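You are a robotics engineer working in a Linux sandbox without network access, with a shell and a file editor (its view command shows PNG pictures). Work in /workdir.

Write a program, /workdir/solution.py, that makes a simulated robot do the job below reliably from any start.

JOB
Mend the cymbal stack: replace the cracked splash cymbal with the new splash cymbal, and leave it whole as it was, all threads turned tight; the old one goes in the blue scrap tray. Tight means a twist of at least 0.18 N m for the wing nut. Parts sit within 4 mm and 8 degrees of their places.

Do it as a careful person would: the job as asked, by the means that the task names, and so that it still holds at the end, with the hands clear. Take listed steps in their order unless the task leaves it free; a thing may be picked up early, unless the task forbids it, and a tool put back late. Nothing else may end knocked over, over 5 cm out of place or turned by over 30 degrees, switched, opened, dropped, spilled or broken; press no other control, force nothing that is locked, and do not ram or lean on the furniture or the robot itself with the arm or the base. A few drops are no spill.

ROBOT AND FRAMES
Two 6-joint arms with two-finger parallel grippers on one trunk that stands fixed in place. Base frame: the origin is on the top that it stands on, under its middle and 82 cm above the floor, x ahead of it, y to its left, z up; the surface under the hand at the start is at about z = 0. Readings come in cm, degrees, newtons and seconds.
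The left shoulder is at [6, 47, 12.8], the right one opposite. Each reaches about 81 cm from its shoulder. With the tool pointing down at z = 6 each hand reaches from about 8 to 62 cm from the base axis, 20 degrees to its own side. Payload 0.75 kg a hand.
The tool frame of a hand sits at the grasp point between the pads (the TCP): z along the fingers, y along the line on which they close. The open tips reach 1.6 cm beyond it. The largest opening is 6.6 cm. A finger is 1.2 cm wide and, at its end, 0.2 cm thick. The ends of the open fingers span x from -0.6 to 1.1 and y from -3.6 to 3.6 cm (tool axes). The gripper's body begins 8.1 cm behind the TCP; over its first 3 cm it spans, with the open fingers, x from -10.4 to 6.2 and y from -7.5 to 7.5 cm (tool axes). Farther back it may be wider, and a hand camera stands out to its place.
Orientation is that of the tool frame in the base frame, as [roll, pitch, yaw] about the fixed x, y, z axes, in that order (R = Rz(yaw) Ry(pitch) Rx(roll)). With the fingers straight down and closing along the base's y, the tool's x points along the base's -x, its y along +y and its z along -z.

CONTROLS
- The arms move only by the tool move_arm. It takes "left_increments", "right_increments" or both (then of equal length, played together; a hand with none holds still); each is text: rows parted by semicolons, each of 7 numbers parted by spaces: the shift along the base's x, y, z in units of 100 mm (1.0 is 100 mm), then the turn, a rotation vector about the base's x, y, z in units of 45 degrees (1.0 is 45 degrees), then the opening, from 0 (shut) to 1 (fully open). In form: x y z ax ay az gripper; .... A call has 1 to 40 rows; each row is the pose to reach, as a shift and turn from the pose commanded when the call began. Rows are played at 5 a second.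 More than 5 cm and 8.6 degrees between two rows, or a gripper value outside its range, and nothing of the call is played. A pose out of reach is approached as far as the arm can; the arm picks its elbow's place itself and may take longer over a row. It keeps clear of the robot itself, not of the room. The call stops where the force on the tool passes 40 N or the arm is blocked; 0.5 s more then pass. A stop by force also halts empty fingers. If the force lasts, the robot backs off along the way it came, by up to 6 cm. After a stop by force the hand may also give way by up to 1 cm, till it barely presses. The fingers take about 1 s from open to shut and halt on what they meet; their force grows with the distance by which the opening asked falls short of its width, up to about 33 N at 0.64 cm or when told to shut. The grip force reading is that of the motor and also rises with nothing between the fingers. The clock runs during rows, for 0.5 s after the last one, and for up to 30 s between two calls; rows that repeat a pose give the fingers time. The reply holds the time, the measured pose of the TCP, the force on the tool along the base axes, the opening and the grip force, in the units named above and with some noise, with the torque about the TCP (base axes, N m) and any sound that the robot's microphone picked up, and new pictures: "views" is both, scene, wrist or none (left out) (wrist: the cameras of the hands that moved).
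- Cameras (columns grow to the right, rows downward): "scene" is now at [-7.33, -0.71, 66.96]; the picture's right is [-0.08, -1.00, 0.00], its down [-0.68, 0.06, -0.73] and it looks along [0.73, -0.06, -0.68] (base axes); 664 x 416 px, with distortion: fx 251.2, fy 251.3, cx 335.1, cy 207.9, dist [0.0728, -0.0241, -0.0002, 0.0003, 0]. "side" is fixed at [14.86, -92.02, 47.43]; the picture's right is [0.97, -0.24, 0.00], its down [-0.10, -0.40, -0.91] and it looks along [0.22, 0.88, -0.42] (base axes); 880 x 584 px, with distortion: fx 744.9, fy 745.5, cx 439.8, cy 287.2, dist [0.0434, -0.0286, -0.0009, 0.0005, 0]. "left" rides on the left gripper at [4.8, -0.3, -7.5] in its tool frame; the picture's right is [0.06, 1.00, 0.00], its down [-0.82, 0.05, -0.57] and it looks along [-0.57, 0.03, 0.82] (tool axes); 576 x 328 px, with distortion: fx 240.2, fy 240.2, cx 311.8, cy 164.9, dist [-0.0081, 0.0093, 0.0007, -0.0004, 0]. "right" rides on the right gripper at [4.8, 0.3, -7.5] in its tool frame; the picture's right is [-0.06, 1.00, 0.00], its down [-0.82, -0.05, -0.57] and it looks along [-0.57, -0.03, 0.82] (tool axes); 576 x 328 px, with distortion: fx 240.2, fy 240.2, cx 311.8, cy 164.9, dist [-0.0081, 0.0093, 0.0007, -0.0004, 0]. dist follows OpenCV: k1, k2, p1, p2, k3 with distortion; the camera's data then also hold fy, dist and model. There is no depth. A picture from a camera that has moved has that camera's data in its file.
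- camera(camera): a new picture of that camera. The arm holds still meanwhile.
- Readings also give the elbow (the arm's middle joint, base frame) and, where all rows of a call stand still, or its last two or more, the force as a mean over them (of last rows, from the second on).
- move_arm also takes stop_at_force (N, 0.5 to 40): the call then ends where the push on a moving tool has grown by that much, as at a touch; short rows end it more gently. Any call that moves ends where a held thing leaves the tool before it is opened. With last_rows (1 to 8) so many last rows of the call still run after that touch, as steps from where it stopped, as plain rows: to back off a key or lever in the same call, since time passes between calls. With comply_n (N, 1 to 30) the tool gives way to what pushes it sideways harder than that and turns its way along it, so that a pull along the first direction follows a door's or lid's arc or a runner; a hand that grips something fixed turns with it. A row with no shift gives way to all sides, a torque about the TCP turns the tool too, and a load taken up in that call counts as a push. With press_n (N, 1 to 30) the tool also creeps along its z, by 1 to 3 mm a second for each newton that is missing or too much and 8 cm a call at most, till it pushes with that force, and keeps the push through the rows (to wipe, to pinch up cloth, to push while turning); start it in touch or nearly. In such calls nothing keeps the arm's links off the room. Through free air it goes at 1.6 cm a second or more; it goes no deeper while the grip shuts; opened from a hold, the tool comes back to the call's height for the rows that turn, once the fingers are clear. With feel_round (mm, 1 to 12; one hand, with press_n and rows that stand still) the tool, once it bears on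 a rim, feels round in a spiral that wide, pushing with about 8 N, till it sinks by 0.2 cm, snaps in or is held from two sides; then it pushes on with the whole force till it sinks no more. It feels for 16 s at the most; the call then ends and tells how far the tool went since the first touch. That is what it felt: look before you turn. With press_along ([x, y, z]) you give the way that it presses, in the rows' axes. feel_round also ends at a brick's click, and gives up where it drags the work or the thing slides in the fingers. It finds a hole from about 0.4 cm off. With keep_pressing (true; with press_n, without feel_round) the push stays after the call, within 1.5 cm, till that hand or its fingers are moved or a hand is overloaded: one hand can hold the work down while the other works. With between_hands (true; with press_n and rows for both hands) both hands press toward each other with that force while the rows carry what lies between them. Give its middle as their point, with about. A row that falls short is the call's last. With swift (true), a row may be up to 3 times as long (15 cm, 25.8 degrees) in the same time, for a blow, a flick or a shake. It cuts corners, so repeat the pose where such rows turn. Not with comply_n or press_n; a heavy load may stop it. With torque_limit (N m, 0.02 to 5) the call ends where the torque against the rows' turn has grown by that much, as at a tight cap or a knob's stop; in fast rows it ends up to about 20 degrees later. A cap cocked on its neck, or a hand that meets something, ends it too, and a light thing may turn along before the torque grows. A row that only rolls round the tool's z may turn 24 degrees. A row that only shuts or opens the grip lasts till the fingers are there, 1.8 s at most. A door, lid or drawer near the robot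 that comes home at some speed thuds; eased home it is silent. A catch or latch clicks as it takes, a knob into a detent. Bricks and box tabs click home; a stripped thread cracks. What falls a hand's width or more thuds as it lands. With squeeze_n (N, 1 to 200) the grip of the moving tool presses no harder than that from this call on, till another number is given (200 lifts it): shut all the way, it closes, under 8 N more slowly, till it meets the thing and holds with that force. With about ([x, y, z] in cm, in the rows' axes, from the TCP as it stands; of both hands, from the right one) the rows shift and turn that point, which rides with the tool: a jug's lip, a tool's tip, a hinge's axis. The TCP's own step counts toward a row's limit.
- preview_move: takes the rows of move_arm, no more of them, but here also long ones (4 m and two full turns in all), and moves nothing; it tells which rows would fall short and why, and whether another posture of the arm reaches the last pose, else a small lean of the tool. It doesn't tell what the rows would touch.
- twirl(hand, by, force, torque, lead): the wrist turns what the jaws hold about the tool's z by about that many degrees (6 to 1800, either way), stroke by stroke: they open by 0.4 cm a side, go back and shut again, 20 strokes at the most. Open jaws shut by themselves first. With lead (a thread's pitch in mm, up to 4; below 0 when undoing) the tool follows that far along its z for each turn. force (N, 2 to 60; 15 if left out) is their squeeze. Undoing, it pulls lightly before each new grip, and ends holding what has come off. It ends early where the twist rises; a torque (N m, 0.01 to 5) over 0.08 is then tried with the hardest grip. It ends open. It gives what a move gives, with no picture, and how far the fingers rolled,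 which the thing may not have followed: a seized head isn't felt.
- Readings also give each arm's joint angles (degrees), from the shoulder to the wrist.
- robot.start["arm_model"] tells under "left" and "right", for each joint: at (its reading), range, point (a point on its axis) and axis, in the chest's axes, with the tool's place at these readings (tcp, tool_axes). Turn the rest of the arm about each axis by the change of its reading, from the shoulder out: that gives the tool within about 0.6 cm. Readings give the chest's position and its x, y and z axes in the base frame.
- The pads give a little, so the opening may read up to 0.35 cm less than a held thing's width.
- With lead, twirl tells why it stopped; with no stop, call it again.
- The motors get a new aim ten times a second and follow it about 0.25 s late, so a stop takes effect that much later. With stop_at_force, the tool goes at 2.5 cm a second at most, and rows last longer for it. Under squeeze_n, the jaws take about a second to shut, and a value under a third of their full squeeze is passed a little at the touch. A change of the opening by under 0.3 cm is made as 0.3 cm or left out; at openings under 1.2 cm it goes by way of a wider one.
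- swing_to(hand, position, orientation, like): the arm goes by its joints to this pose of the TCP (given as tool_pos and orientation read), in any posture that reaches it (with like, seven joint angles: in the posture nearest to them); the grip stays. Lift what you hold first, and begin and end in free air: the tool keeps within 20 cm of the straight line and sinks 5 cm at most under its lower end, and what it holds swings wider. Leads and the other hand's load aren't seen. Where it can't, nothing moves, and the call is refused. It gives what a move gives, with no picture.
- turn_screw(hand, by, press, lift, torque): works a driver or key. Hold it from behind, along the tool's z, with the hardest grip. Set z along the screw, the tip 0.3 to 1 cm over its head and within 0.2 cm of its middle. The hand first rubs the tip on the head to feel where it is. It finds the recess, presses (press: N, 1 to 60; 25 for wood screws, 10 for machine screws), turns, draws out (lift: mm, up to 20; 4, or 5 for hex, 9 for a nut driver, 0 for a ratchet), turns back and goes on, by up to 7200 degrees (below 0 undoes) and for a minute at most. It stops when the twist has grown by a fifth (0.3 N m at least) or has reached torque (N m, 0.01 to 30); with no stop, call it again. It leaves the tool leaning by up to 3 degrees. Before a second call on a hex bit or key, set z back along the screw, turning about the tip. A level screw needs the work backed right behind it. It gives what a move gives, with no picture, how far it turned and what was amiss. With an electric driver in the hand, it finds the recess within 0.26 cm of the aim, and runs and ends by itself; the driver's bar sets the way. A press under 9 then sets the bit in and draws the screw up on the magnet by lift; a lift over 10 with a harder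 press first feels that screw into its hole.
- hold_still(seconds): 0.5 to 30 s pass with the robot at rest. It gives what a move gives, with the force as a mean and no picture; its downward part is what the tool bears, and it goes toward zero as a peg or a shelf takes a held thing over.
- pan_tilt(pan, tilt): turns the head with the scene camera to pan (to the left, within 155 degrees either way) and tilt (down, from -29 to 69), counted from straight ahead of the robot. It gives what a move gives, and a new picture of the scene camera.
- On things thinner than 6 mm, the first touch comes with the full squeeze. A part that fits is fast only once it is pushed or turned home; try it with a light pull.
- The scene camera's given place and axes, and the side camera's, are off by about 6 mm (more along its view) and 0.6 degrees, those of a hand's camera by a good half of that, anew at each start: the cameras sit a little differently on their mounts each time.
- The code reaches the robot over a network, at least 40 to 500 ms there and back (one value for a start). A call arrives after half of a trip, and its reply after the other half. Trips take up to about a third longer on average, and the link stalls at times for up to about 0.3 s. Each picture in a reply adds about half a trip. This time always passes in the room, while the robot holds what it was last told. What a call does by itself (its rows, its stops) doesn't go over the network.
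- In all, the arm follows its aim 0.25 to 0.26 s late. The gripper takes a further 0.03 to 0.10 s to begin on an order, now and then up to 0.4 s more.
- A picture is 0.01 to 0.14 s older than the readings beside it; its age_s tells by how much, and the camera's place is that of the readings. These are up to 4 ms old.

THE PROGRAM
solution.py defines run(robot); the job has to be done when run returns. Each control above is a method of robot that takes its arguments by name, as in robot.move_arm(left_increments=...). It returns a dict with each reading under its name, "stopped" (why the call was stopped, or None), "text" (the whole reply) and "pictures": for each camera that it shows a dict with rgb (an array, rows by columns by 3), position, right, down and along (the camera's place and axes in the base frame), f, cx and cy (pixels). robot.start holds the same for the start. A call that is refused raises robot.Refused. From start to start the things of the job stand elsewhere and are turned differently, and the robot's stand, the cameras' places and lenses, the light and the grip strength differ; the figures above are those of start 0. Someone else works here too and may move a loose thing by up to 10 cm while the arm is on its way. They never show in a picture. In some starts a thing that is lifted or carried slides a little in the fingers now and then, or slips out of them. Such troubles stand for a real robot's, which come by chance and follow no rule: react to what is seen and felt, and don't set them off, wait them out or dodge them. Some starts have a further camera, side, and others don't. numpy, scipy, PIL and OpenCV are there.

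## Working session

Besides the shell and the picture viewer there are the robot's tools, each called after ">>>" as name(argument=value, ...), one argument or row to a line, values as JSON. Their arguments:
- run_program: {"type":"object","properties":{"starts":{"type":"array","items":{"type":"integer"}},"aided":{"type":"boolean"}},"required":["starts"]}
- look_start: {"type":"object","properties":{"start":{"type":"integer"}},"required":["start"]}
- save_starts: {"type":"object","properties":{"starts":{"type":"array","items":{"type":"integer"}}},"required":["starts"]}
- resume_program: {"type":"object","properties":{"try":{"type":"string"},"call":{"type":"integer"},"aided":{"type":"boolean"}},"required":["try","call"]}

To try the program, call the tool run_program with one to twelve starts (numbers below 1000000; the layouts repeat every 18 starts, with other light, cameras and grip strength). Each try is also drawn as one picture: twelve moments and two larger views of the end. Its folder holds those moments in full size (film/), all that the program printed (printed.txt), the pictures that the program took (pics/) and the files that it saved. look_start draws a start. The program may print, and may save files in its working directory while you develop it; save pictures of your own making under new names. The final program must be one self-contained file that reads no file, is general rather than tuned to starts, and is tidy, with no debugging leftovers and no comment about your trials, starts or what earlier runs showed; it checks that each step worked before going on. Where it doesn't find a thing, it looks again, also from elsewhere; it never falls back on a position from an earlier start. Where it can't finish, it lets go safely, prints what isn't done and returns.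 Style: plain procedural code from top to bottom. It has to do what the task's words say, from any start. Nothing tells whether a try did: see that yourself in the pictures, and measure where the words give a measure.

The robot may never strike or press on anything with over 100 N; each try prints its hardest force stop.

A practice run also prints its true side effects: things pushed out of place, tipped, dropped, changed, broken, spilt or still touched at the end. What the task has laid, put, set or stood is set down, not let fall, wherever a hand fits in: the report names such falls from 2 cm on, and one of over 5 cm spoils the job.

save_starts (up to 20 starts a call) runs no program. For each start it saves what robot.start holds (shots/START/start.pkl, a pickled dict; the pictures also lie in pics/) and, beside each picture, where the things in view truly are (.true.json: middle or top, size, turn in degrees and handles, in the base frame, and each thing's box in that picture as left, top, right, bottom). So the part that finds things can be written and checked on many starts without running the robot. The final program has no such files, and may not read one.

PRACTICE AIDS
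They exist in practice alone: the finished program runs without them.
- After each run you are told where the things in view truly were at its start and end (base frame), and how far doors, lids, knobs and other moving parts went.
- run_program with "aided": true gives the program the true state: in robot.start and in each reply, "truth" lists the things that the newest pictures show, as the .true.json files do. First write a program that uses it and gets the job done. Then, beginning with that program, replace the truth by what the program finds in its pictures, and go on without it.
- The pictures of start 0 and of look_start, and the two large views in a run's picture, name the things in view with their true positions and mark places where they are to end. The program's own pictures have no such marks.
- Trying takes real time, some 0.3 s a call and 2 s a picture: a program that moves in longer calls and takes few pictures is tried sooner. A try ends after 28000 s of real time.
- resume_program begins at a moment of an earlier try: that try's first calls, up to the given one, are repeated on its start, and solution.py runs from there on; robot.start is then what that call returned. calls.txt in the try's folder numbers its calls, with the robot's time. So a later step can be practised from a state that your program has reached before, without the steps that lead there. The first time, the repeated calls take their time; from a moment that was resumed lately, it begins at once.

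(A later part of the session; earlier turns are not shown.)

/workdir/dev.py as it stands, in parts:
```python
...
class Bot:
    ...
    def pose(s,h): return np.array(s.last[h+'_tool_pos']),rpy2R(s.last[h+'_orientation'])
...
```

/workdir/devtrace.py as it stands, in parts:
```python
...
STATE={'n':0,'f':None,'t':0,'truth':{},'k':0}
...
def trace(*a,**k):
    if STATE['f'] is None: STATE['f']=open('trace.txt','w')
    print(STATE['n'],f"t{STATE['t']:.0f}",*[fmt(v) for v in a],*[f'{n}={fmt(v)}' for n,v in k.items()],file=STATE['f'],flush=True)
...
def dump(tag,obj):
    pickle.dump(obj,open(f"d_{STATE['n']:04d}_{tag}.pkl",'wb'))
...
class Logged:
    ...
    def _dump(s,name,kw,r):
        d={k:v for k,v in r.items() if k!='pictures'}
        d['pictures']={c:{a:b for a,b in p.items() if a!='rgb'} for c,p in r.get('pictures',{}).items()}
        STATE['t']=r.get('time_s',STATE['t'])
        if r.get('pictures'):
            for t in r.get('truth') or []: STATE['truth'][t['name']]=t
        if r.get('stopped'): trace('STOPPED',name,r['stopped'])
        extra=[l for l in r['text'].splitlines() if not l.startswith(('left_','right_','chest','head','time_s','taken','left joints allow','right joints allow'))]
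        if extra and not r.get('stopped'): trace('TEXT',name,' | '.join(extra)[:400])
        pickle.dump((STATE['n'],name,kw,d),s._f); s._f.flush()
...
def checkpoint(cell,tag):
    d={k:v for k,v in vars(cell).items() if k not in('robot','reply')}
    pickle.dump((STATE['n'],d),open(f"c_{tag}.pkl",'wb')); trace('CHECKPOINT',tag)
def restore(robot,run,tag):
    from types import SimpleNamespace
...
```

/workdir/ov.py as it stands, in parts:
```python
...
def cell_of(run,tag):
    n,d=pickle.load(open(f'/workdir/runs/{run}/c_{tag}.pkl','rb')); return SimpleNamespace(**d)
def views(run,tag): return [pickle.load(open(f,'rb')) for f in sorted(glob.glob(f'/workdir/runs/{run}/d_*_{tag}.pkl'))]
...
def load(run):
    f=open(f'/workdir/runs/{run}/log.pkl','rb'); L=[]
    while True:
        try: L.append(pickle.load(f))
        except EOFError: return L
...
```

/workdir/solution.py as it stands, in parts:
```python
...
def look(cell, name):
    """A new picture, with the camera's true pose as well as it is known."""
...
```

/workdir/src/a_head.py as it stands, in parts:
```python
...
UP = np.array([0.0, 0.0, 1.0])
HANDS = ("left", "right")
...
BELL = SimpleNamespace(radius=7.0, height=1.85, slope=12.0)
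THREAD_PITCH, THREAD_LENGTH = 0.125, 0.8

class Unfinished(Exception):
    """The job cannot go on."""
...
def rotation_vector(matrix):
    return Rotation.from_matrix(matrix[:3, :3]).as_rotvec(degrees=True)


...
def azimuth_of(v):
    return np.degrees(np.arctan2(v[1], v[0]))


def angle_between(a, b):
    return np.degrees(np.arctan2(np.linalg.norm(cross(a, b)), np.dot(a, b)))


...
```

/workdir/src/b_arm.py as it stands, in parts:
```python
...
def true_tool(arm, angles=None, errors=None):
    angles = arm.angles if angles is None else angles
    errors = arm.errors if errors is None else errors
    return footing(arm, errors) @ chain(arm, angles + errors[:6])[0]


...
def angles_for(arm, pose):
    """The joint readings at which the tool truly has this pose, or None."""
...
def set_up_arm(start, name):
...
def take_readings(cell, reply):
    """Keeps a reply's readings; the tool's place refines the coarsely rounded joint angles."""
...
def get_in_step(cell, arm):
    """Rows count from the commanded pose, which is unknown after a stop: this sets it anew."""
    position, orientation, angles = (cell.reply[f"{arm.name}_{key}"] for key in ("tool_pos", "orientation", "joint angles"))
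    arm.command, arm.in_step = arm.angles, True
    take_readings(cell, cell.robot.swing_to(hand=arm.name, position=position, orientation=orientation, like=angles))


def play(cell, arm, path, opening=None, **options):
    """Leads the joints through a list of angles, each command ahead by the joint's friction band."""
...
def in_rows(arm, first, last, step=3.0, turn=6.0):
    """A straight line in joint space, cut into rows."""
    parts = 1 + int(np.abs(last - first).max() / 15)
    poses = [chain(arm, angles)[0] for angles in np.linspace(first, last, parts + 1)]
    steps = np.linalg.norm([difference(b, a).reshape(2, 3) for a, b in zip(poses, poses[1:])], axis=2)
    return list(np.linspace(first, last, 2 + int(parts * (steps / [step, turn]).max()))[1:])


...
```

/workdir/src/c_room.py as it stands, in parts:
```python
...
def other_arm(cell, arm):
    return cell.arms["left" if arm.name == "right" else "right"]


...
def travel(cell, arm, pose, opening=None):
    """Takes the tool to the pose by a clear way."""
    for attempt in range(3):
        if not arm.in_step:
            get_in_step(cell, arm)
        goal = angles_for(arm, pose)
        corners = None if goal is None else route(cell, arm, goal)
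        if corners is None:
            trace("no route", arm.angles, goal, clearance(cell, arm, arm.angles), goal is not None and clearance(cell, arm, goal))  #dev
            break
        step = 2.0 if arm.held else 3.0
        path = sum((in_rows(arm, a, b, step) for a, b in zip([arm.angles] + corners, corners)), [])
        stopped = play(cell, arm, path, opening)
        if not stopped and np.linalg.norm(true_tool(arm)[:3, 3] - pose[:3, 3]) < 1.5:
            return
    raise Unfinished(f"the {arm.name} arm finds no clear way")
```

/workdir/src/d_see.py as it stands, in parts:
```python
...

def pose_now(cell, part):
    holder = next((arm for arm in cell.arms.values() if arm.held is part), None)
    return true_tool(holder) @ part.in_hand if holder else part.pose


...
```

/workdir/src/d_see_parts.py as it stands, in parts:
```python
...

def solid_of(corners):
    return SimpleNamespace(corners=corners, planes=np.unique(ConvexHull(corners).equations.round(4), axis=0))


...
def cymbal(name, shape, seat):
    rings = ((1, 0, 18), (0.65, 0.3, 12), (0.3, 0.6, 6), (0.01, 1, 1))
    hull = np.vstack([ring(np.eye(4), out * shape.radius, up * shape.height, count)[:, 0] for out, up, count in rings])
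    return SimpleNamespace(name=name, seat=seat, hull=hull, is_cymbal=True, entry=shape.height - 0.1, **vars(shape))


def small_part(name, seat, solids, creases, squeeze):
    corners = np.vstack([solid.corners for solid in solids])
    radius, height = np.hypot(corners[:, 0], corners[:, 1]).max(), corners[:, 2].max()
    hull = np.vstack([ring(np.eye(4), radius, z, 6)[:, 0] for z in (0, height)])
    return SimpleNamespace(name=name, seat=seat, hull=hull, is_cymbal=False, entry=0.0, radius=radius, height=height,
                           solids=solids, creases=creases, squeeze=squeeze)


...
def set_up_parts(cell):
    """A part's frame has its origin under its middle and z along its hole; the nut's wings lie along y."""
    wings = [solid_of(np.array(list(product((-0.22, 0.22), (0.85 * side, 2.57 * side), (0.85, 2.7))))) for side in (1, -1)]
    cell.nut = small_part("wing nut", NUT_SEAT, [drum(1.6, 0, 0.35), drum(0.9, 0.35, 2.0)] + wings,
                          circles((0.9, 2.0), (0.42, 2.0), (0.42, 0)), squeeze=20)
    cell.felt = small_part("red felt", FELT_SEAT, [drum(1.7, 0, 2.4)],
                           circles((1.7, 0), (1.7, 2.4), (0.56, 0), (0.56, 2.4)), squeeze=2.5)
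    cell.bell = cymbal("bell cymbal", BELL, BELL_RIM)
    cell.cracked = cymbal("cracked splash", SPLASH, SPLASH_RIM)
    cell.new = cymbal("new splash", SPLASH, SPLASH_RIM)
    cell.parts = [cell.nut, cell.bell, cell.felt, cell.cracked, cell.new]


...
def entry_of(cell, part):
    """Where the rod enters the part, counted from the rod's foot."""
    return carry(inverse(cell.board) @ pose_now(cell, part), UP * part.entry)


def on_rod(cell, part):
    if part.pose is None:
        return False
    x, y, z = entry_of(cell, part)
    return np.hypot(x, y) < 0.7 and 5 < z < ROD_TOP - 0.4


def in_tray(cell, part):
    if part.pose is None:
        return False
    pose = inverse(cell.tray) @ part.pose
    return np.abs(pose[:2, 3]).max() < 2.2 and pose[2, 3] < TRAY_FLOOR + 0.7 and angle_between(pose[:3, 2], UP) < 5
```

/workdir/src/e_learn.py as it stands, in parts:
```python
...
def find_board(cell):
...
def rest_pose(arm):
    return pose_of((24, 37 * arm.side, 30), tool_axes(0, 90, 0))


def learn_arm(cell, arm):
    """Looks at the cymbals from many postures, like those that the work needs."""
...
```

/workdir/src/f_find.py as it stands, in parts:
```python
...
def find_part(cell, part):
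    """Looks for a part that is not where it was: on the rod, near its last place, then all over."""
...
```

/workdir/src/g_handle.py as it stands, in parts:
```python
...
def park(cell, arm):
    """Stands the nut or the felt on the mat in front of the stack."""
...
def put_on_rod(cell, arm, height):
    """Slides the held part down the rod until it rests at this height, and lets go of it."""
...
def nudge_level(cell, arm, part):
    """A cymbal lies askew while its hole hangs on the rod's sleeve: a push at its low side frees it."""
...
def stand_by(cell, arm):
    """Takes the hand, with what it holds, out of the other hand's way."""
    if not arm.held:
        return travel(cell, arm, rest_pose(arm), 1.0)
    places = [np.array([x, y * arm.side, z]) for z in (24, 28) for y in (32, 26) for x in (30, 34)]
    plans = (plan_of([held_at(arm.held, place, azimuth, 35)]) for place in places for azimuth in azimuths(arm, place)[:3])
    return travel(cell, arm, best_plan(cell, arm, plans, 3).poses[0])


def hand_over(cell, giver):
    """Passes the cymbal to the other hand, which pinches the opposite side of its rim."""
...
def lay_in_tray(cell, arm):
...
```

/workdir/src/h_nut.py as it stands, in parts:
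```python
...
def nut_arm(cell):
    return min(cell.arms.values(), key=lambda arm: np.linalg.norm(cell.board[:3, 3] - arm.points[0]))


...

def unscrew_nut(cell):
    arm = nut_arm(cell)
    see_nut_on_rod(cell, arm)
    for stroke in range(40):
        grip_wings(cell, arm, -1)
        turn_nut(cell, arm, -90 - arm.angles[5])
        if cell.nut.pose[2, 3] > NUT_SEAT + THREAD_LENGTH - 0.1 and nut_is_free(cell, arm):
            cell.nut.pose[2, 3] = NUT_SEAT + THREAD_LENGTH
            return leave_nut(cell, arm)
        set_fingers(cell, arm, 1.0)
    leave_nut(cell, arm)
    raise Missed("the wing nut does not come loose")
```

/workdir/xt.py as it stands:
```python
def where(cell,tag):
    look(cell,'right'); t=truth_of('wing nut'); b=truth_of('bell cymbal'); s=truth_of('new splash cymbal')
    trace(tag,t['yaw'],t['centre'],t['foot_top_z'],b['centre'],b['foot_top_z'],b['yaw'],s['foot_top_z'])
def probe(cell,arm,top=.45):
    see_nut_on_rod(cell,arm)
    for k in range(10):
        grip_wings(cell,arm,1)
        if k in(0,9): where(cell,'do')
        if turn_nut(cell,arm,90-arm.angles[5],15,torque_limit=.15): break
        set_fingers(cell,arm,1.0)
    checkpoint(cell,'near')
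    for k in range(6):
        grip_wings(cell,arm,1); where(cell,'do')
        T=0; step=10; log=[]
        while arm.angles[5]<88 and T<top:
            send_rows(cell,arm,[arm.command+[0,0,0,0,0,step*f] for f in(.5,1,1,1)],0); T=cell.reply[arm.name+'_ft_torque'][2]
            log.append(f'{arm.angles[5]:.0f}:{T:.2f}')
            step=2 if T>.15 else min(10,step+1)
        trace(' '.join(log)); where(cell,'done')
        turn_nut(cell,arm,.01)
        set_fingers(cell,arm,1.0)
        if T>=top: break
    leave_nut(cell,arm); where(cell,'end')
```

```bash
cd /workdir && grep -v " turn \|held change" runs/036_start4/trace.txt | cut -c1-300 | sed 's/np.float64//g'
```

```text
153 t296 plan right {'room': 3.2, 'spin': 0, 'pitch': 90, 'opening': 1.0}
156 t304 fit wing nut [-0.01  0.   11.74] [ -0.03   0.24 -28.73] share=0.78 n=149 miss=0.44
156 t304 NOTE again wing nut true [ 0.   0.  13.1] tilt 0 yaw 60.00 err [0.   0.   0.01]
160 t311 shut wing nut 5.10 30.10
162 t314 fit wing nut [-0.05  0.01 15.48] [  0.25   0.64 -28.03] share=0.73 n=110 miss=0.46
162 t314 fit wing nut [-0.05  0.01 15.49] [  0.25   0.62 -27.99] share=0.73 n=109 miss=0.46
162 t314 NOTE held wing nut true [ 0.   0.  16.8] tilt 0 yaw 60.00 err [-0.03 -0.    0.05]
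162 t314 plan right {'room': (2.551816672467652), 'azimuth': (61.12655570838099)}
164 t320 fit wing nut [-13.04  -7.2    4.79] [-0.2   0.07 61.82] share=0.71 n=106 miss=0.45
164 t320 fit wing nut [-13.04  -7.2    4.78] [-0.16  0.05 61.76] share=0.70 n=105 miss=0.46
164 t320 NOTE held wing nut true [-13.   -7.2   6.1] tilt 1 yaw 150.00 err [-0.03 -0.03  0.05]
169 t327 fit wing nut [-12.87  -7.06   0.73] [ 1.11 -1.76 59.59] share=0.66 n=126 miss=0.54
169 t327 NOTE again wing nut true [-12.9  -7.2   2.2] tilt 0 yaw 150.00 err [ 0.03  0.07 -0.1 ]
170 t332 CHECKPOINT parked
170 t332 plan left {'room': (1.9046599212071658), 'azimuth': -120, 'pitch': 18, 'roll': 90}
173 t340 fit bell cymbal [0.03 0.03 9.15] [0.02 0.04 0.14] share=0.90 n=79 miss=0.19
173 t340 NOTE again bell cymbal true [ 0.  0. 10.] tilt 0 yaw -90.00 err [0.04 0.03 0.1 ]
178 t350 shut bell cymbal 0.14 30.00
179 t354 plan left {'room': (4.427126096547013)}
183 t368 CHECKPOINT bellup
183 t368 plan right {'room': 3.2, 'spin': (63.98343889078281), 'pitch': 60, 'opening': 0.787878787878788}
185 t372 fit red felt [0.02 0.1  8.38] [ 0.76 -0.14  0.14] share=0.75 n=114 miss=0.38
185 t372 NOTE again red felt true [0.  0.1 9.6] tilt 0 yaw -90.00 err [ 0.01 -0.02 -0.  ]
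190 t382 shut red felt 2.89 3.50
192 t387 fit red felt [ 0.12 -0.09 15.18] [ 0.13  0.22 63.62] share=0.95 n=90 miss=0.20
192 t387 fit red felt [-0.12 -0.56 15.41] [-1.05  1.2  63.57] share=0.62 n=63 miss=0.53
192 t387 fit red felt [-0.09 -0.49 15.38] [-0.86  1.1  63.61] share=0.65 n=73 miss=0.51
192 t387 fit red felt [-0.01 -0.34 15.31] [-0.61  0.71 63.74] share=0.69 n=69 miss=0.52
192 t387 fit red felt [ 0.06 -0.2  15.23] [-0.31  0.38 63.81] share=0.81 n=83 miss=0.44
192 t387 fit red felt [ 0.1  -0.12 15.2 ] [ 0.02  0.31 63.69] share=0.95 n=96 miss=0.25
192 t387 fit red felt [ 0.13 -0.06 15.17] [ 0.17  0.1  63.55] share=0.93 n=90 miss=0.22
192 t387 fit red felt [ 0.17  0.01 15.13] [ 0.16 -0.12 63.63] share=0.92 n=91 miss=0.34
192 t387 fit red felt [ 0.21  0.08 15.09] [ 0.21 -0.33 63.68] share=0.75 n=79 miss=0.44
192 t387 fit red felt [ 0.25  0.13 15.07] [ 0.12 -0.55 63.77] share=0.70 n=69 miss=0.49
192 t387 NOTE held red felt true [ 0.2 -0.1 16.4] tilt 0 yaw -94.00 err [-0.07  0.04 -0.01]
192 t387 CHECKPOINT feltup
192 t387 plan right {'room': (5.913729155122901), 'azimuth': (64.11965023262242)}
195 t390 fit red felt [-0.02 -0.15 14.33] [-0.4   0.17 64.53] share=0.93 n=88 miss=0.21
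195 t390 fit red felt [-0.08 -0.36 14.43] [-0.99  0.33 64.85] share=0.60 n=62 miss=0.56
195 t390 fit red felt [ 0.02 -0.22 14.35] [-1.01 -0.1  65.2 ] share=0.68 n=77 miss=0.51
195 t390 fit red felt [ 0.02 -0.2  14.34] [-1.04 -0.24 65.07] share=0.81 n=81 miss=0.42
195 t390 fit red felt [-0.03 -0.18 14.35] [-0.62  0.19 64.65] share=0.78 n=80 miss=0.39
195 t390 fit red felt [-0.04 -0.18 14.35] [-0.44  0.35 64.6 ] share=0.90 n=91 miss=0.28
195 t390 fit red felt [-0.01 -0.12 14.31] [-0.33  0.01 64.52] share=0.93 n=90 miss=0.19
195 t390 fit red felt [ 0.02 -0.06 14.28] [-0.22 -0.15 64.48] share=0.90 n=89 miss=0.27
195 t390 fit red felt [ 0.06  0.03 14.24] [-0.04 -0.26 64.46] share=0.72 n=76 miss=0.39
195 t390 fit red felt [ 0.1   0.09 14.21] [-0.08 -0.48 64.49] share=0.69 n=68 miss=0.46
195 t390 NOTE held red felt true [ 0.1 -0.1 15.5] tilt 0 yaw -93.00 err [-0.11 -0.01  0.03]
200 t397 fit red felt [-0.05 -0.15 12.01] [-0.18  0.35 64.56] share=0.96 n=91 miss=0.22
200 t397 fit red felt [-0.08 -0.2  12.05] [-0.06  0.28 64.64] share=0.71 n=74 miss=0.53
200 t397 fit red felt [-0.05 -0.18 12.03] [ 0.14  0.4  64.55] share=0.74 n=84 miss=0.49
200 t397 fit red felt [-0.01 -0.18 12.02] [-0.44  0.06 64.9 ] share=0.77 n=77 miss=0.46
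200 t397 fit red felt [-0.07 -0.17 12.03] [-0.31  0.39 64.62] share=0.79 n=81 miss=0.38
200 t397 fit red felt [-0.06 -0.18 12.03] [-0.24  0.51 64.65] share=0.96 n=97 miss=0.29
200 t397 fit red felt [-0.03 -0.12 11.99] [-0.05  0.18 64.54] share=0.97 n=94 miss=0.18
200 t397 fit red felt [-0.01 -0.07 11.96] [ 0.17 -0.06 64.55] share=0.97 n=97 miss=0.26
200 t397 fit red felt [ 0.03  0.02 11.92] [ 0.2  -0.16 64.53] share=0.81 n=85 miss=0.40
200 t397 fit red felt [-0.05 -0.05 11.96] [ 0.63  0.49 64.34] share=0.78 n=77 miss=0.47
200 t397 NOTE held red felt true [ 0.1 -0.2 13.2] tilt 0 yaw -93.00 err [-0.13  0.08  0.01]
200 t397 entry [-0.03 -0.12 11.99] [0.4 0.  3.1]
201 t401 lowest [-0.09 -0.02  8.42] [0.  0.3 3.9]
204 t405 fit red felt [ 0.04 -0.01  8.36] [ 0.79 -0.91 64.44] share=0.77 n=116 miss=0.36
204 t405 NOTE again red felt true [ 0.  -0.1  9.6] tilt 0 yaw -93.00 err [ 0.03  0.06 -0.02]
205 t409 CHECKPOINT felton
205 t409 plan left {'room': (2.3089842658146686), 'azimuth': (-23.869021768177014)}
209 t421 fit bell cymbal [-0.41  0.26 12.66] [21.31  5.9  94.75] share=1.00 n=133 miss=0.14
209 t421 NOTE held bell cymbal true [-0.1  0.1 13.5] tilt 20 yaw 9.00 err [-0.03  0.01  0.05]
215 t429 fit bell cymbal [-0.47  0.28 10.23] [21.75  6.25 94.32] share=1.00 n=133 miss=0.07
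215 t429 NOTE held bell cymbal true [-0.2  0.2 11.2] tilt 20 yaw 8.00 err [ 0.02 -0.07 -0.08]
215 t429 entry [ 0.07  0.01 11.87] [1.1 6.5 1.9]
216 t430 lowest [-0.   -0.07 11.41] [1.  3.2 1.3]
220 t437 fit bell cymbal [-0.13 -0.01  9.12] [-0.01  0.02  0.14] share=0.92 n=77 miss=0.20
220 t437 NOTE again bell cymbal true [-0.1  0.  10. ] tilt 0 yaw 7.00 err [-0.03 -0.01  0.07]
220 t437 CHECKPOINT bellon
222 t445 CHECKPOINT level
222 t445 plan right {'room': (2.50739711920221), 'spin': 0, 'pitch': 90, 'opening': 1.0}
224 t448 fit wing nut [-12.84  -7.07   0.83] [ 1.68 -2.77 59.04] share=0.69 n=131 miss=0.51
224 t448 NOTE again wing nut true [-12.9  -7.2   2.2] tilt 0 yaw 150.00 err [ 0.04  0.04 -0.  ]
227 t455 shut wing nut 5.10 29.80
229 t458 fit wing nut [-12.87  -7.22   6.76] [ 1.19 -3.14 59.21] share=0.62 n=93 miss=0.60
229 t458 fit wing nut [-12.87  -7.23   6.76] [ 0.99 -3.25 59.04] share=0.64 n=94 miss=0.59
229 t458 NOTE held wing nut true [-12.9  -7.4   8.1] tilt 0 yaw 150.00 err [-0.    0.09  0.02]
229 t458 plan right {'room': (8.039551074006773), 'azimuth': (64.11965587718925)}
232 t467 fit wing nut [-0.11 -0.21 14.18] [-1.21  3.15 65.59] share=0.64 n=96 miss=0.52
232 t467 fit wing nut [-0.16 -0.3  14.26] [-1.93  4.55 64.5 ] share=0.76 n=110 miss=0.43
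232 t467 NOTE held wing nut true [-0.1 -0.2 15.5] tilt 4 yaw 155.00 err [ 0.   -0.01  0.12]
236 t474 fit wing nut [-0.01 -0.06 11.86] [-0.24  0.74 65.45] share=0.73 n=105 miss=0.51
236 t474 fit wing nut [-0.01 -0.06 11.86] [-0.22  0.8  65.5 ] share=0.73 n=105 miss=0.51
236 t474 NOTE held wing nut true [ 0.   0.  13.1] tilt 0 yaw 155.00 err [ 0.   -0.05  0.13]
236 t474 entry [-0.01 -0.06 11.86] [ 7.6 13.5  2.9]
237 t476 lowest [-0.07 -0.01 11.86] [ 6.2 10.4  5.4]
240 t480 fit wing nut [ 0.05  0.05 11.4 ] [-2.52  1.81 64.66] share=0.61 n=110 miss=0.57
240 t480 NOTE again wing nut true [ 0.   0.  13.1] tilt 0 yaw 155.00 err [ 0.06  0.12 -0.33]
240 t480 CHECKPOINT put
242 t481 fit wing nut [ 0.   -0.01 11.86] [ 0.53 -0.06 65.08] share=0.73 n=135 miss=0.50
242 t481 NOTE again wing nut true [ 0.   0.  13.1] tilt 0 yaw 155.00 err [ 0.01 -0.02  0.13]
247 t493 do 155.00 [28.3, 0.0, 13.2] [11.8, 14.6] [28.2, 0.0, 10.0] [9.1, 11.0] 7.00 [4.2, 6.5]
290 t581 do 63.00 [28.3, 0.0, 12.6] [11.2, 14.0] [28.2, 0.0, 10.0] [9.1, 11.0] 7.00 [4.2, 6.5]
292 t586 CHECKPOINT near
296 t592 do -117.00 [28.3, 0.0, 12.6] [11.2, 14.0] [28.2, 0.0, 10.0] [9.1, 11.0] 6.00 [4.2, 6.5]
314 t617 -81:0.05 -71:0.07 -61:-0.01 -51:0.07 -41:0.07 -31:0.06 -21:0.02 -11:0.05 -1:0.04 9:0.08 19:0.10 29:0.05 39:0.02 49:0.04 59:0.09 69:0.05 79:0.04 89:0.04
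315 t617 done 63.00 [28.3, 0.0, 12.5] [11.1, 13.9] [28.2, 0.0, 10.0] [9.1, 11.0] 6.00 [4.2, 6.5]
320 t624 do 63.00 [28.3, 0.0, 12.5] [11.1, 13.9] [28.2, 0.0, 10.0] [9.1, 11.0] 6.00 [4.2, 6.5]
338 t649 -81:0.05 -71:0.07 -61:0.07 -51:0.03 -41:0.04 -31:0.08 -21:0.06 -11:0.06 -1:0.07 9:0.08 19:0.09 29:0.07 39:0.05 49:0.10 59:0.03 69:0.06 79:0.07 89:0.09
339 t649 done -116.00 [28.3, 0.0, 12.5] [11.0, 13.9] [28.2, 0.0, 10.0] [9.1, 11.0] 6.00 [4.2, 6.5]
344 t656 do -116.00 [28.3, 0.0, 12.5] [11.1, 13.9] [28.2, 0.0, 10.0] [9.1, 11.0] 6.00 [4.2, 6.5]
362 t681 -81:0.05 -72:0.03 -61:0.04 -51:0.07 -41:0.05 -32:0.09 -22:0.04 -11:0.06 -2:0.09 8:0.06 19:0.08 29:0.06 39:0.08 49:0.06 59:0.05 69:0.07 78:0.10 88:0.13
363 t681 done 64.00 [28.3, 0.0, 12.4] [11.0, 13.8] [28.2, 0.0, 10.0] [9.1, 11.0] 6.00 [4.2, 6.5]
368 t688 do 64.00 [28.3, 0.0, 12.4] [11.0, 13.8] [28.2, 0.0, 10.0] [9.1, 11.0] 6.00 [4.2, 6.5]
377 t701 -83:0.15 -74:0.31 -72:0.32 -71:0.37 -66:0.04 -64:0.20 -62:0.10 -60:0.21 -59:0.54
378 t701 done 32.00 [28.3, 0.0, 12.4] [11.0, 13.8] [28.2, 0.0, 10.0] [9.1, 11.0] 6.00 [4.2, 6.5]
383 t707 end 31.00 [28.3, 0.0, 12.4] [11.0, 13.8] [28.2, 0.0, 10.0] [9.1, 11.0] 6.00 [4.2, 6.5]
```

```bash
cd /workdir
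cat > src/z_run.py <<'EOF'
# --------------------------------------------------------------------------------------- the job

def set_up(cell):
    """Raises the hands out of the head's view, finds the board and learns the arms' errors."""
    set_up_parts(cell)
    take_readings(cell, cell.robot.start)
    for arm in cell.arms.values():
        get_in_step(cell, arm)
        play(cell, arm, in_rows(arm, arm.angles, angles_for(arm, rest_pose(arm))))
    find_board(cell)
    trace("board", cell.board[:3, 3], azimuth_of(cell.board[:3, 0]), cell.head_error[:3, 3], rotation_vector(cell.head_error))  #dev
    for arm in cell.arms.values():
        learn_arm(cell, arm)
        trace("errors", arm.errors)  #dev
        stand_by(cell, arm)


def hand_for(cell, part):
    if part.is_cymbal:
        return cell.arms["right" if part is cell.cracked else "left"]
    return other_arm(cell, nut_arm(cell)) if nut_arm(cell).held else nut_arm(cell)


def take(cell, part):
    """Sees to it that a hand holds the part, with the other hand out of its way."""
    arm = holder_of(cell, part) or hand_for(cell, part)
    if arm.held not in (None, part):
        hand_over(cell, arm)
    stand_by(cell, other_arm(cell, arm))
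    if not arm.held:
        if part is cell.nut and on_rod(cell, part):
            unscrew_nut(cell, arm)
        (pick_cymbal if part.is_cymbal else pick_small)(cell, arm, part)
    return arm


def next_step(cell):
    """Does the next thing that the places of the parts call for. Tells whether the job is done."""
    lost = [part for part in cell.parts if pose_now(cell, part) is None]
    stack = sorted((part for part in cell.parts if on_rod(cell, part)), key=lambda part: entry_of(cell, part)[2])
    order = [cell.new, cell.felt, cell.bell, cell.nut]
    sound = stack == order[:len(stack)]
    due = order[len(stack)] if sound and len(stack) < len(order) and in_tray(cell, cell.cracked) else None
    spare = [arm for arm in cell.arms.values() if arm.held in (cell.nut, cell.felt) and arm.held is not due]
    trace("STEP", [part.name for part in stack], "lost", [part.name for part in lost], "held", [arm.held and arm.held.name for arm in cell.arms.values()])  #dev
    checkpoint(cell, "step")  #dev
    if lost:
        find_part(cell, lost[0])
    elif spare:
        park(cell, spare[0])
    elif not sound:
        take(cell, stack[-1])
    elif not in_tray(cell, cell.cracked):
        lay_in_tray(cell, take(cell, cell.cracked))
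    elif stack and stack[-1].is_cymbal and lean_of(stack[-1]) > 2.5:
        nudge_level(cell, hand_for(cell, cell.nut), stack[-1])
    elif due:
        put_on_rod(cell, take(cell, due), due.seat + THREAD_LENGTH * (due is cell.nut))
    else:
        tighten_nut(cell, nut_arm(cell))
        return True
    return False


def mend(cell):
    misses = 0
    while misses < 15:
        try:
            if next_step(cell):
                return
        except Missed as trouble:
            print(f"Trying again: {trouble}.")
            trace("MISSED", trouble)  #dev
            misses += 1
    raise Unfinished("too many steps went wrong")


def run(robot):
    robot = Logged(robot)  #dev
    cell = SimpleNamespace(robot=robot, arms={name: set_up_arm(robot.start, name) for name in HANDS})
    try:
        if not resumed(cell):  #dev
            set_up(cell)
        mend(cell)
        for arm in cell.arms.values():
            stand_by(cell, arm)
        print("Done.")
    except (Unfinished, Missed, robot.Refused) as trouble:
        print(f"Not done: {trouble}.")
EOF
python - <<'EOF'
import re
def sub(f,a,b):
    s=open(f).read(); assert a in s,(f,a); open(f,'w').write(s.replace(a,b))
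# parts must compare by identity
sub('src/d_see_parts.py','''def solid_of(corners):''','''class Part(SimpleNamespace):
    """A record that equals only itself."""
    __eq__, __ne__ = object.__eq__, object.__ne__


def solid_of(corners):''')
sub('src/d_see_parts.py','return SimpleNamespace(name=name, seat=seat, hull=hull, is_cymbal=True','return Part(name=name, seat=seat, hull=hull, is_cymbal=True')
sub('src/d_see_parts.py','''return SimpleNamespace(name=name, seat=seat, hull=hull, is_cymbal=False, entry=0.0, radius=radius, height=height,
                           solids''','''return Part(name=name, seat=seat, hull=hull, is_cymbal=False, entry=0.0, radius=radius, height=height,
                solids''')
sub('src/d_see_parts.py','squeeze=20)','squeeze=200)')
sub('src/d_see_parts.py','''def in_tray(cell, part):''','''def lean_of(part):
    return angle_between(part.pose[:3, 2], UP)


def in_tray(cell, part):''')
sub('src/d_see.py','''def pose_now(cell, part):
    holder = next((arm for arm in cell.arms.values() if arm.held is part), None)
''','''def holder_of(cell, part):
    return next((arm for arm in cell.arms.values() if arm.held is part), None)


def pose_now(cell, part):
    holder = holder_of(cell, part)
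''')
sub('src/h_nut.py','''def unscrew_nut(cell):
    arm = nut_arm(cell)
''','''def unscrew_nut(cell, arm):
''')
sub('src/a_head.py','0.125, 0.8','0.125, 0.76')
sub('src/c_room.py','''    """Takes the tool to the pose by a clear way."""
''','''    """Takes the tool to the pose by a clear way."""
''')
sub('src/g_handle.py','''    if not arm.held:
        return travel(cell, arm, rest_pose(arm), 1.0)
''','''    x, y, z = true_tool(arm)[:3, 3]
    if y * arm.side > 30 and z > 24 and (arm.held or arm.opening == 1):
        return None
    if not arm.held:
        return travel(cell, arm, rest_pose(arm), 1.0)
''')
EOF
grep -n "Part\b" src/*.py | head
```

```text
src/d_see_parts.py:3:class Part(SimpleNamespace):
src/d_see_parts.py:24:    return Part(name=name, seat=seat, hull=hull, is_cymbal=True, entry=shape.height - 0.1, **vars(shape))
src/d_see_parts.py:31:    return Part(name=name, seat=seat, hull=hull, is_cymbal=False, entry=0.0, radius=radius, height=height,
```

```bash
cd /workdir && python - <<'EOF'
def sub(f,a,b):
    s=open(f).read(); assert a in s,(f,a); open(f,'w').write(s.replace(a,b))
sub('src/d_see_parts.py','''class Part(SimpleNamespace):
    """A record that equals only itself."""
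    __eq__, __ne__ = object.__eq__, object.__ne__


''','')
sub('src/d_see_parts.py','return Part(name=name, seat=seat, hull=hull, is_cymbal=True','return SimpleNamespace(name=name, seat=seat, hull=hull, is_cymbal=True')
sub('src/d_see_parts.py','''return Part(name=name, seat=seat, hull=hull, is_cymbal=False, entry=0.0, radius=radius, height=height,
                solids''','''return SimpleNamespace(name=name, seat=seat, hull=hull, is_cymbal=False, entry=0.0, radius=radius, height=height,
                           solids''')
sub('devtrace.py','''        STATE['t']=r.get('time_s',STATE['t'])
''','''        STATE['t']=r.get('time_s',STATE['t']); STATE['q']=(r.get('left_joint angles'),r.get('right_joint angles'))
''')
sub('devtrace.py','''    pickle.dump((STATE['n'],d),open(f"c_{tag}.pkl",'wb')); trace('CHECKPOINT',tag)
''','''    if tag=='step':
        return pickle.dump((STATE['n'],d,STATE['q'],STATE.get('S')),open(f"c_{STATE['n']}_{STATE['t']:.1f}.pkl",'wb'))
    pickle.dump((STATE['n'],d),open(f"c_{tag}.pkl",'wb')); trace('CHECKPOINT',tag)
__all__+=['resumed']
def resumed(cell):
    import glob
    start=cell.robot.start
    if start['time_s']<1: return False
    found=[pickle.load(open(f,'rb')) for f in sorted(glob.glob(f"/workdir/runs/*/c_*_{start['time_s']:.1f}.pkl"))]
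    n,d,q,S=min(found,key=lambda c:np.abs(np.subtract(c[2],STATE['q'])).sum())
    STATE['n']=n
    if S is not None: STATE['S']=S
    vars(cell).update(d); cell.reply=start
    return True
''')
sub('ov.py','''    n,d=pickle.load(open(f'/workdir/runs/{run}/c_{tag}.pkl','rb')); return SimpleNamespace(**d)''','''    f=(glob.glob(f'/workdir/runs/{run}*/c_{tag}.pkl')+glob.glob(f'/workdir/runs/{run}*/c_{tag}_*.pkl'))[0]
    return SimpleNamespace(**pickle.load(open(f,'rb'))[1])''')
open('src/h_nut.py','a').write('''def tighten_nut(cell, arm):
    stand_by(cell, other_arm(cell, arm))
    probe(cell, arm)


''')
sub('xt.py',"look(cell,'right'); t=","look(cell,nut_arm(cell).name); t=")
EOF
cat > mk <<'EOF'
#!/bin/bash
cd /workdir; cat xt.py src/z_run.py > /tmp/job.py; python build.py /tmp/job.py && python -c "import ast;ast.parse(open('solution.py').read())" && python -m pyflakes solution.py 2>/dev/null | grep -v "devtrace\|may be undefined"
exit 0
EOF
cat > tr <<'EOF'
#!/bin/bash
# tr RUN [grep pattern]
f=$(ls -d /workdir/runs/$1*)/trace.txt
grep -E "${2:-STEP|MISSED|LOST|STOP|TEXT|failed|no route}" $f | sed 's/np.float64//g; s/ cymbal//g; s/ splash//g; s/wing //g; s/red //g' | cut -c1-${3:-230}
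EOF
chmod +x mk tr; ./mk
```

```text
(no output)
```

>>> run_program(
  starts=[4,0],
  aided=true,
)

```text
start 4: the program ran to its end; ended at 226 s after 89 calls; force stops 4, the hardest at 40 N; side effects: cy stand was pushed out of place; cy bell is still touched; picture: runs/037_start4/film.png
truly, at the start (base frame, cm): new splash cymbal middle [29.3, 26.0, 5.4], turned -90.0 degrees; bell cymbal middle [28.3, 0.0, 10.0], turned -90.0 degrees; wing nut middle [28.3, 0.0, 12.4], turned -90.0 degrees; cracked splash cymbal middle [28.3, 0.0, 7.2], turned -90.0 degrees; scrap top [25.8, -25.0, 1.2], turned -90.0 degrees; cymbal stand middle [28.3, 0.0, 6.9], turned -90.0 degrees; cymbal leaflet middle [52.8, 3.2, 13.3], turned -92.0 degrees; cymbal board middle [25.8, -0.5, 3.8], turned -90.0 degrees; blue scrap tray middle [25.8, -25.0, 2.2], turned -90.0 degrees
truly, at the end (base frame, cm): new splash cymbal middle [29.3, 26.0, 5.4], turned -90.0 degrees; bell cymbal middle [25.5, -3.2, 11.3], turned -94.0 degrees; wing nut middle [25.0, -3.8, 13.7], turned -119.0 degrees; cracked splash cymbal middle [26.0, -2.7, 8.7], turned -96.0 degrees; scrap top [25.8, -25.0, 1.2], turned -90.0 degrees; cymbal stand middle [26.1, -2.6, 8.4], turned -96.0 degrees; cymbal board middle [25.8, -0.5, 3.8], turned -90.0 degrees; cymbal leaflet middle [52.8, 3.2, 13.3], turned -92.0 degrees; blue scrap tray middle [25.8, -25.0, 2.2], turned -90.0 degrees
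Trying again: the fingers missed the nut's wings.
Not done: the left arm finds no clear way.

start 0: the program ran to its end; ended at 1034 s after 488 calls; force stops 0; side effects: none; picture: runs/037_start0/film.png
truly, at the start (base frame, cm): new splash cymbal middle [39.3, 16.0, 5.4], turned -90.0 degrees; bell cymbal middle [38.3, -10.0, 10.0], turned -90.0 degrees; wing nut middle [38.3, -10.0, 12.4], turned -90.0 degrees; cracked splash cymbal middle [38.3, -10.0, 7.2], turned -90.0 degrees; scrap top [35.8, -35.0, 1.2], turned -90.0 degrees; blue scrap tray middle [35.8, -35.0, 2.2], turned -90.0 degrees; cymbal stand middle [38.3, -10.0, 6.9], turned -90.0 degrees; cymbal board middle [35.8, -10.5, 3.8], turned -90.0 degrees; cymbal leaflet middle [61.7, -15.8, 13.3], turned -88.0 degrees
truly, at the end (base frame, cm): new splash cymbal middle [38.3, -9.8, 7.2], turned -61.0 degrees; thick felt middle [38.4, -9.9, 9.5], turned -170.0 degrees; bell cymbal middle [38.3, -10.0, 10.0], turned -154.0 degrees; wing nut middle [38.4, -9.9, 12.3], turned 79.0 degrees; cracked splash cymbal middle [34.2, -35.6, 2.4], turned -126.0 degrees; scrap top [35.7, -35.0, 1.2], turned -90.0 degrees; blue scrap tray middle [35.7, -35.0, 2.2], turned -90.0 degrees; cymbal stand middle [38.4, -9.9, 6.9], turned -90.0 degrees; cymbal board middle [35.8, -10.5, 3.8], turned -90.0 degrees
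Trying again: the bell cymbal did not go over the rod.
Trying again: the wing nut is not where it was.
Done.
```

```bash
cd /workdir && ./tr 037_start4 . | tail -32; echo; ./tr 037_start0 "STEP|MISSED|LOST|STOP|TEXT|failed|no route| do | done | end |:0\.|push" 400
```

```text
34 t86 errors [-0.15  0.05  0.14  0.04 -0.6  -1.92  0.44  0.2  -0.06 -0.1  -0.16  0.29 -0.03 -0.1  -0.18 -0.24  0.06]
37 t93 learn right miss=[ 1.11  0.81 -0.42 -1.3  -4.08 -0.89] share=0.84 count=172
39 t98 learn right miss=[-0.69 -0.11 -0.08 -0.78 -0.46 -0.14] share=0.97 count=154
42 t108 learn right miss=[-0.02 -0.07  0.03  0.08 -0.33  0.05] share=0.95 count=169
45 t116 learn right miss=[-0.    0.13  0.05  0.13  0.03  0.18] share=0.85 count=145
47 t118 learn right miss=[ 0.11 -0.06  0.05  0.18  0.08  0.05] share=0.80 count=136
49 t120 learn right miss=[-0.04  0.08 -0.01  0.03 -0.1  -0.17] share=0.82 count=130
52 t129 learn right miss=[ 0.01  0.01  0.09 -0.27 -0.26  0.26] share=0.90 count=128
54 t131 learn right miss=[ 0.1  -0.01 -0.01 -0.03  0.02  0.39] share=0.83 count=137
56 t136 learn right miss=[ 0.05 -0.04 -0.03  0.11  0.13  0.06] share=1.00 count=162
59 t142 learn right miss=[ 0.02 -0.03 -0.01  0.04  0.04  0.02] share=0.97 count=107
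59 t142 errors [ 1.47  0.69 -0.7  -4.34 -0.27  2.09  0.37  0.45 -0.15 -0.36 -0.39 -0.03 -0.22  0.23  0.01 -0.32  0.09]
60 t146 STEP ['cracked', 'felt', 'bell', 'nut'] lost [] held [None, None]
62 t150 fit nut [ 0.01  0.03 10.77] [-0.01  1.42  0.06] share=0.74 n=132 miss=0.44
62 t150 NOTE again nut true [ 0.   0.  12.4] tilt 0 yaw -90.00 err [ 0.05  0.03 -0.26]
68 t166 STOPPED move_arm stopped in row 6 (left hand): the held thing left the tool; the commanded pose is now the measuone
68 t166 turn -84.50 10.80 [-0.01  0.   13.19] 1.66 [-0.26, -0.04, -0.17] stopped in row 6 (left hand): the held thing left the tool; the commanded pose is now the measuone
73 t174 MISSED the fingers missed the nut's wings
73 t174 STEP ['cracked', 'felt', 'nut', 'bell'] lost [] held [None, None]
73 t174 plan left {'room': (1.909786554100534), 'azimuth': -120, 'pitch': 18, 'roll': 90}
78 t188 fit bell [0.01 0.01 9.18] [ 0.03 -0.06  0.18] share=0.92 n=69 miss=0.18
78 t188 NOTE again bell true [ 0.  0. 10.] tilt 0 yaw -90.00 err [0.01 0.01 0.13]
82 t196 shut bell 0.30 29.60
83 t200 STOPPED move_arm stopped in row 19 (left hand): the force on the tool passed its limit at 40 N (the readings are from after the stop); the commanded pose is now the measuone
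83 t200 STEP ['cracked', 'felt', 'nut'] lost [] held ['bell', None]
83 t200 plan left {'room': (4.424927377758081)}
84 t201 TEXT swing_to stops so far: 1, the hardest at 40 N
85 t212 STOPPED move_arm stopped in row 8 (left hand): the force on the tool passed its limit at 40 N (the readings are from after the stop); the commanded pose is now the measuone
86 t213 TEXT swing_to stops so far: 2, the hardest at 40 N
87 t222 STOPPED move_arm stopped in row 8 (left hand): the force on the tool passed its limit at 40 N (the readings are from after the stop); the commanded pose is now the measuone
88 t222 TEXT swing_to stops so far: 3, the hardest at 40 N
89 t226 STOPPED move_arm stopped in row 7 (left hand): the force on the tool passed its limit at 40 N (the readings are from after the stop); the commanded pose is now the measuone

61 t149 STEP ['cracked', 'felt', 'bell', 'nut'] lost [] held [None, None]
145 t329 STEP ['cracked', 'felt', 'bell'] lost [] held [None, 'nut']
153 t349 STEP ['cracked', 'felt', 'bell'] lost [] held [None, None]
163 t377 STEP ['cracked', 'felt'] lost [] held ['bell', None]
174 t408 STEP ['cracked'] lost [] held ['bell', 'felt']
181 t424 STEP ['cracked'] lost [] held ['bell', None]
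188 t444 STEP [] lost [] held ['bell', 'cracked']
209 t475 STEP [] lost [] held ['bell', None]
244 t573 STEP ['new'] lost [] held [None, 'bell']
267 t625 STEP ['new', 'felt'] lost [] held [None, 'bell']
287 t679 MISSED the bell did not go over the rod
287 t679 STEP ['new', 'felt'] lost [] held [None, 'bell']
300 t698 STEP ['new', 'felt', 'bell'] lost [] held [None, None]
305 t716 push [-7.14  0.29  8.41] [-6.94  0.13  8.37]
308 t722 STEP ['new', 'felt', 'bell'] lost [] held [None, None]
310 t728 MISSED the nut is not where it was
310 t728 STEP ['new', 'felt', 'bell'] lost ['nut'] held [None, None]
314 t733 STEP ['new', 'felt', 'bell'] lost [] held [None, None]
335 t780 STEP ['new', 'felt', 'bell', 'nut'] lost [] held [None, None]
341 t799 do -40.00 [38.3, -9.9, 13.1] [11.7, 14.5] [38.2, -10.0, 10.0] [9.1, 11.0] -153.00 [6.1, 8.4]
382 t885 do -130.00 [38.3, -10.0, 12.6] [11.2, 14.0] [38.2, -10.0, 10.0] [9.1, 11.0] -153.00 [6.1, 8.4]
389 t897 do 51.00 [38.3, -9.9, 12.5] [11.1, 13.9] [38.2, -10.0, 10.0] [9.1, 11.0] -153.00 [6.1, 8.4]
407 t923 -82:0.06 -71:0.06 -62:0.07 -51:0.01 -41:0.06 -31:0.03 -21:0.04 -12:0.05 -2:0.06 9:0.04 19:0.05 29:0.01 39:0.10 48:0.06 58:0.05 68:0.06 79:0.04 89:0.07
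408 t923 done -129.00 [38.3, -9.9, 12.5] [11.1, 13.9] [38.2, -10.0, 10.0] [9.1, 11.0] -153.00 [6.1, 8.4]
413 t930 do -129.00 [38.4, -9.9, 12.5] [11.1, 13.9] [38.2, -10.0, 10.0] [9.1, 11.0] -153.00 [6.1, 8.4]
432 t957 -82:0.08 -72:0.05 -62:0.05 -52:0.08 -42:0.02 -32:0.06 -22:0.08 -12:0.09 -2:0.03 8:0.07 18:0.05 28:0.06 38:0.09 48:0.07 58:0.06 68:0.09 78:-0.01 88:0.05 98:0.00
433 t957 done 42.00 [38.4, -9.9, 12.4] [11.0, 13.8] [38.3, -10.0, 10.0] [9.1, 11.0] -153.00 [6.1, 8.4]
438 t964 do 42.00 [38.4, -9.9, 12.4] [11.0, 13.8] [38.3, -10.0, 10.0] [9.1, 11.0] -153.00 [6.1, 8.4]
456 t990 -72:0.05 -62:0.07 -52:0.03 -42:0.05 -32:0.06 -23:0.04 -13:0.08 -2:0.05 8:0.05 17:0.04 27:0.08 38:0.05 48:0.06 58:0.05 67:0.07 78:0.06 88:0.04 98:0.05
457 t990 done -138.00 [38.4, -9.9, 12.4] [11.0, 13.8] [38.3, -10.0, 10.0] [9.0, 11.0] -153.00 [6.0, 8.4]
462 t997 do -138.00 [38.4, -9.9, 12.4] [11.0, 13.8] [38.3, -10.0, 10.0] [9.1, 11.0] -153.00 [6.1, 8.4]
481 t1024 -72:0.06 -63:0.05 -53:0.05 -43:0.03 -33:0.07 -23:0.05 -13:0.09 -3:0.08 7:0.12 17:0.06 27:0.08 36:0.28 38:0.24 41:0.08 44:0.02 48:0.06 53:0.05 58:0.24 58:0.51
482 t1024 done 82.00 [38.4, -9.9, 12.3] [10.9, 13.7] [38.3, -10.0, 10.0] [9.0, 10.9] -154.00 [6.0, 8.3]
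487 t1030 end 79.00 [38.4, -9.9, 12.3] [10.9, 13.7] [38.3, -10.0, 10.0] [9.0, 10.9] -154.00 [6.0, 8.3]
```

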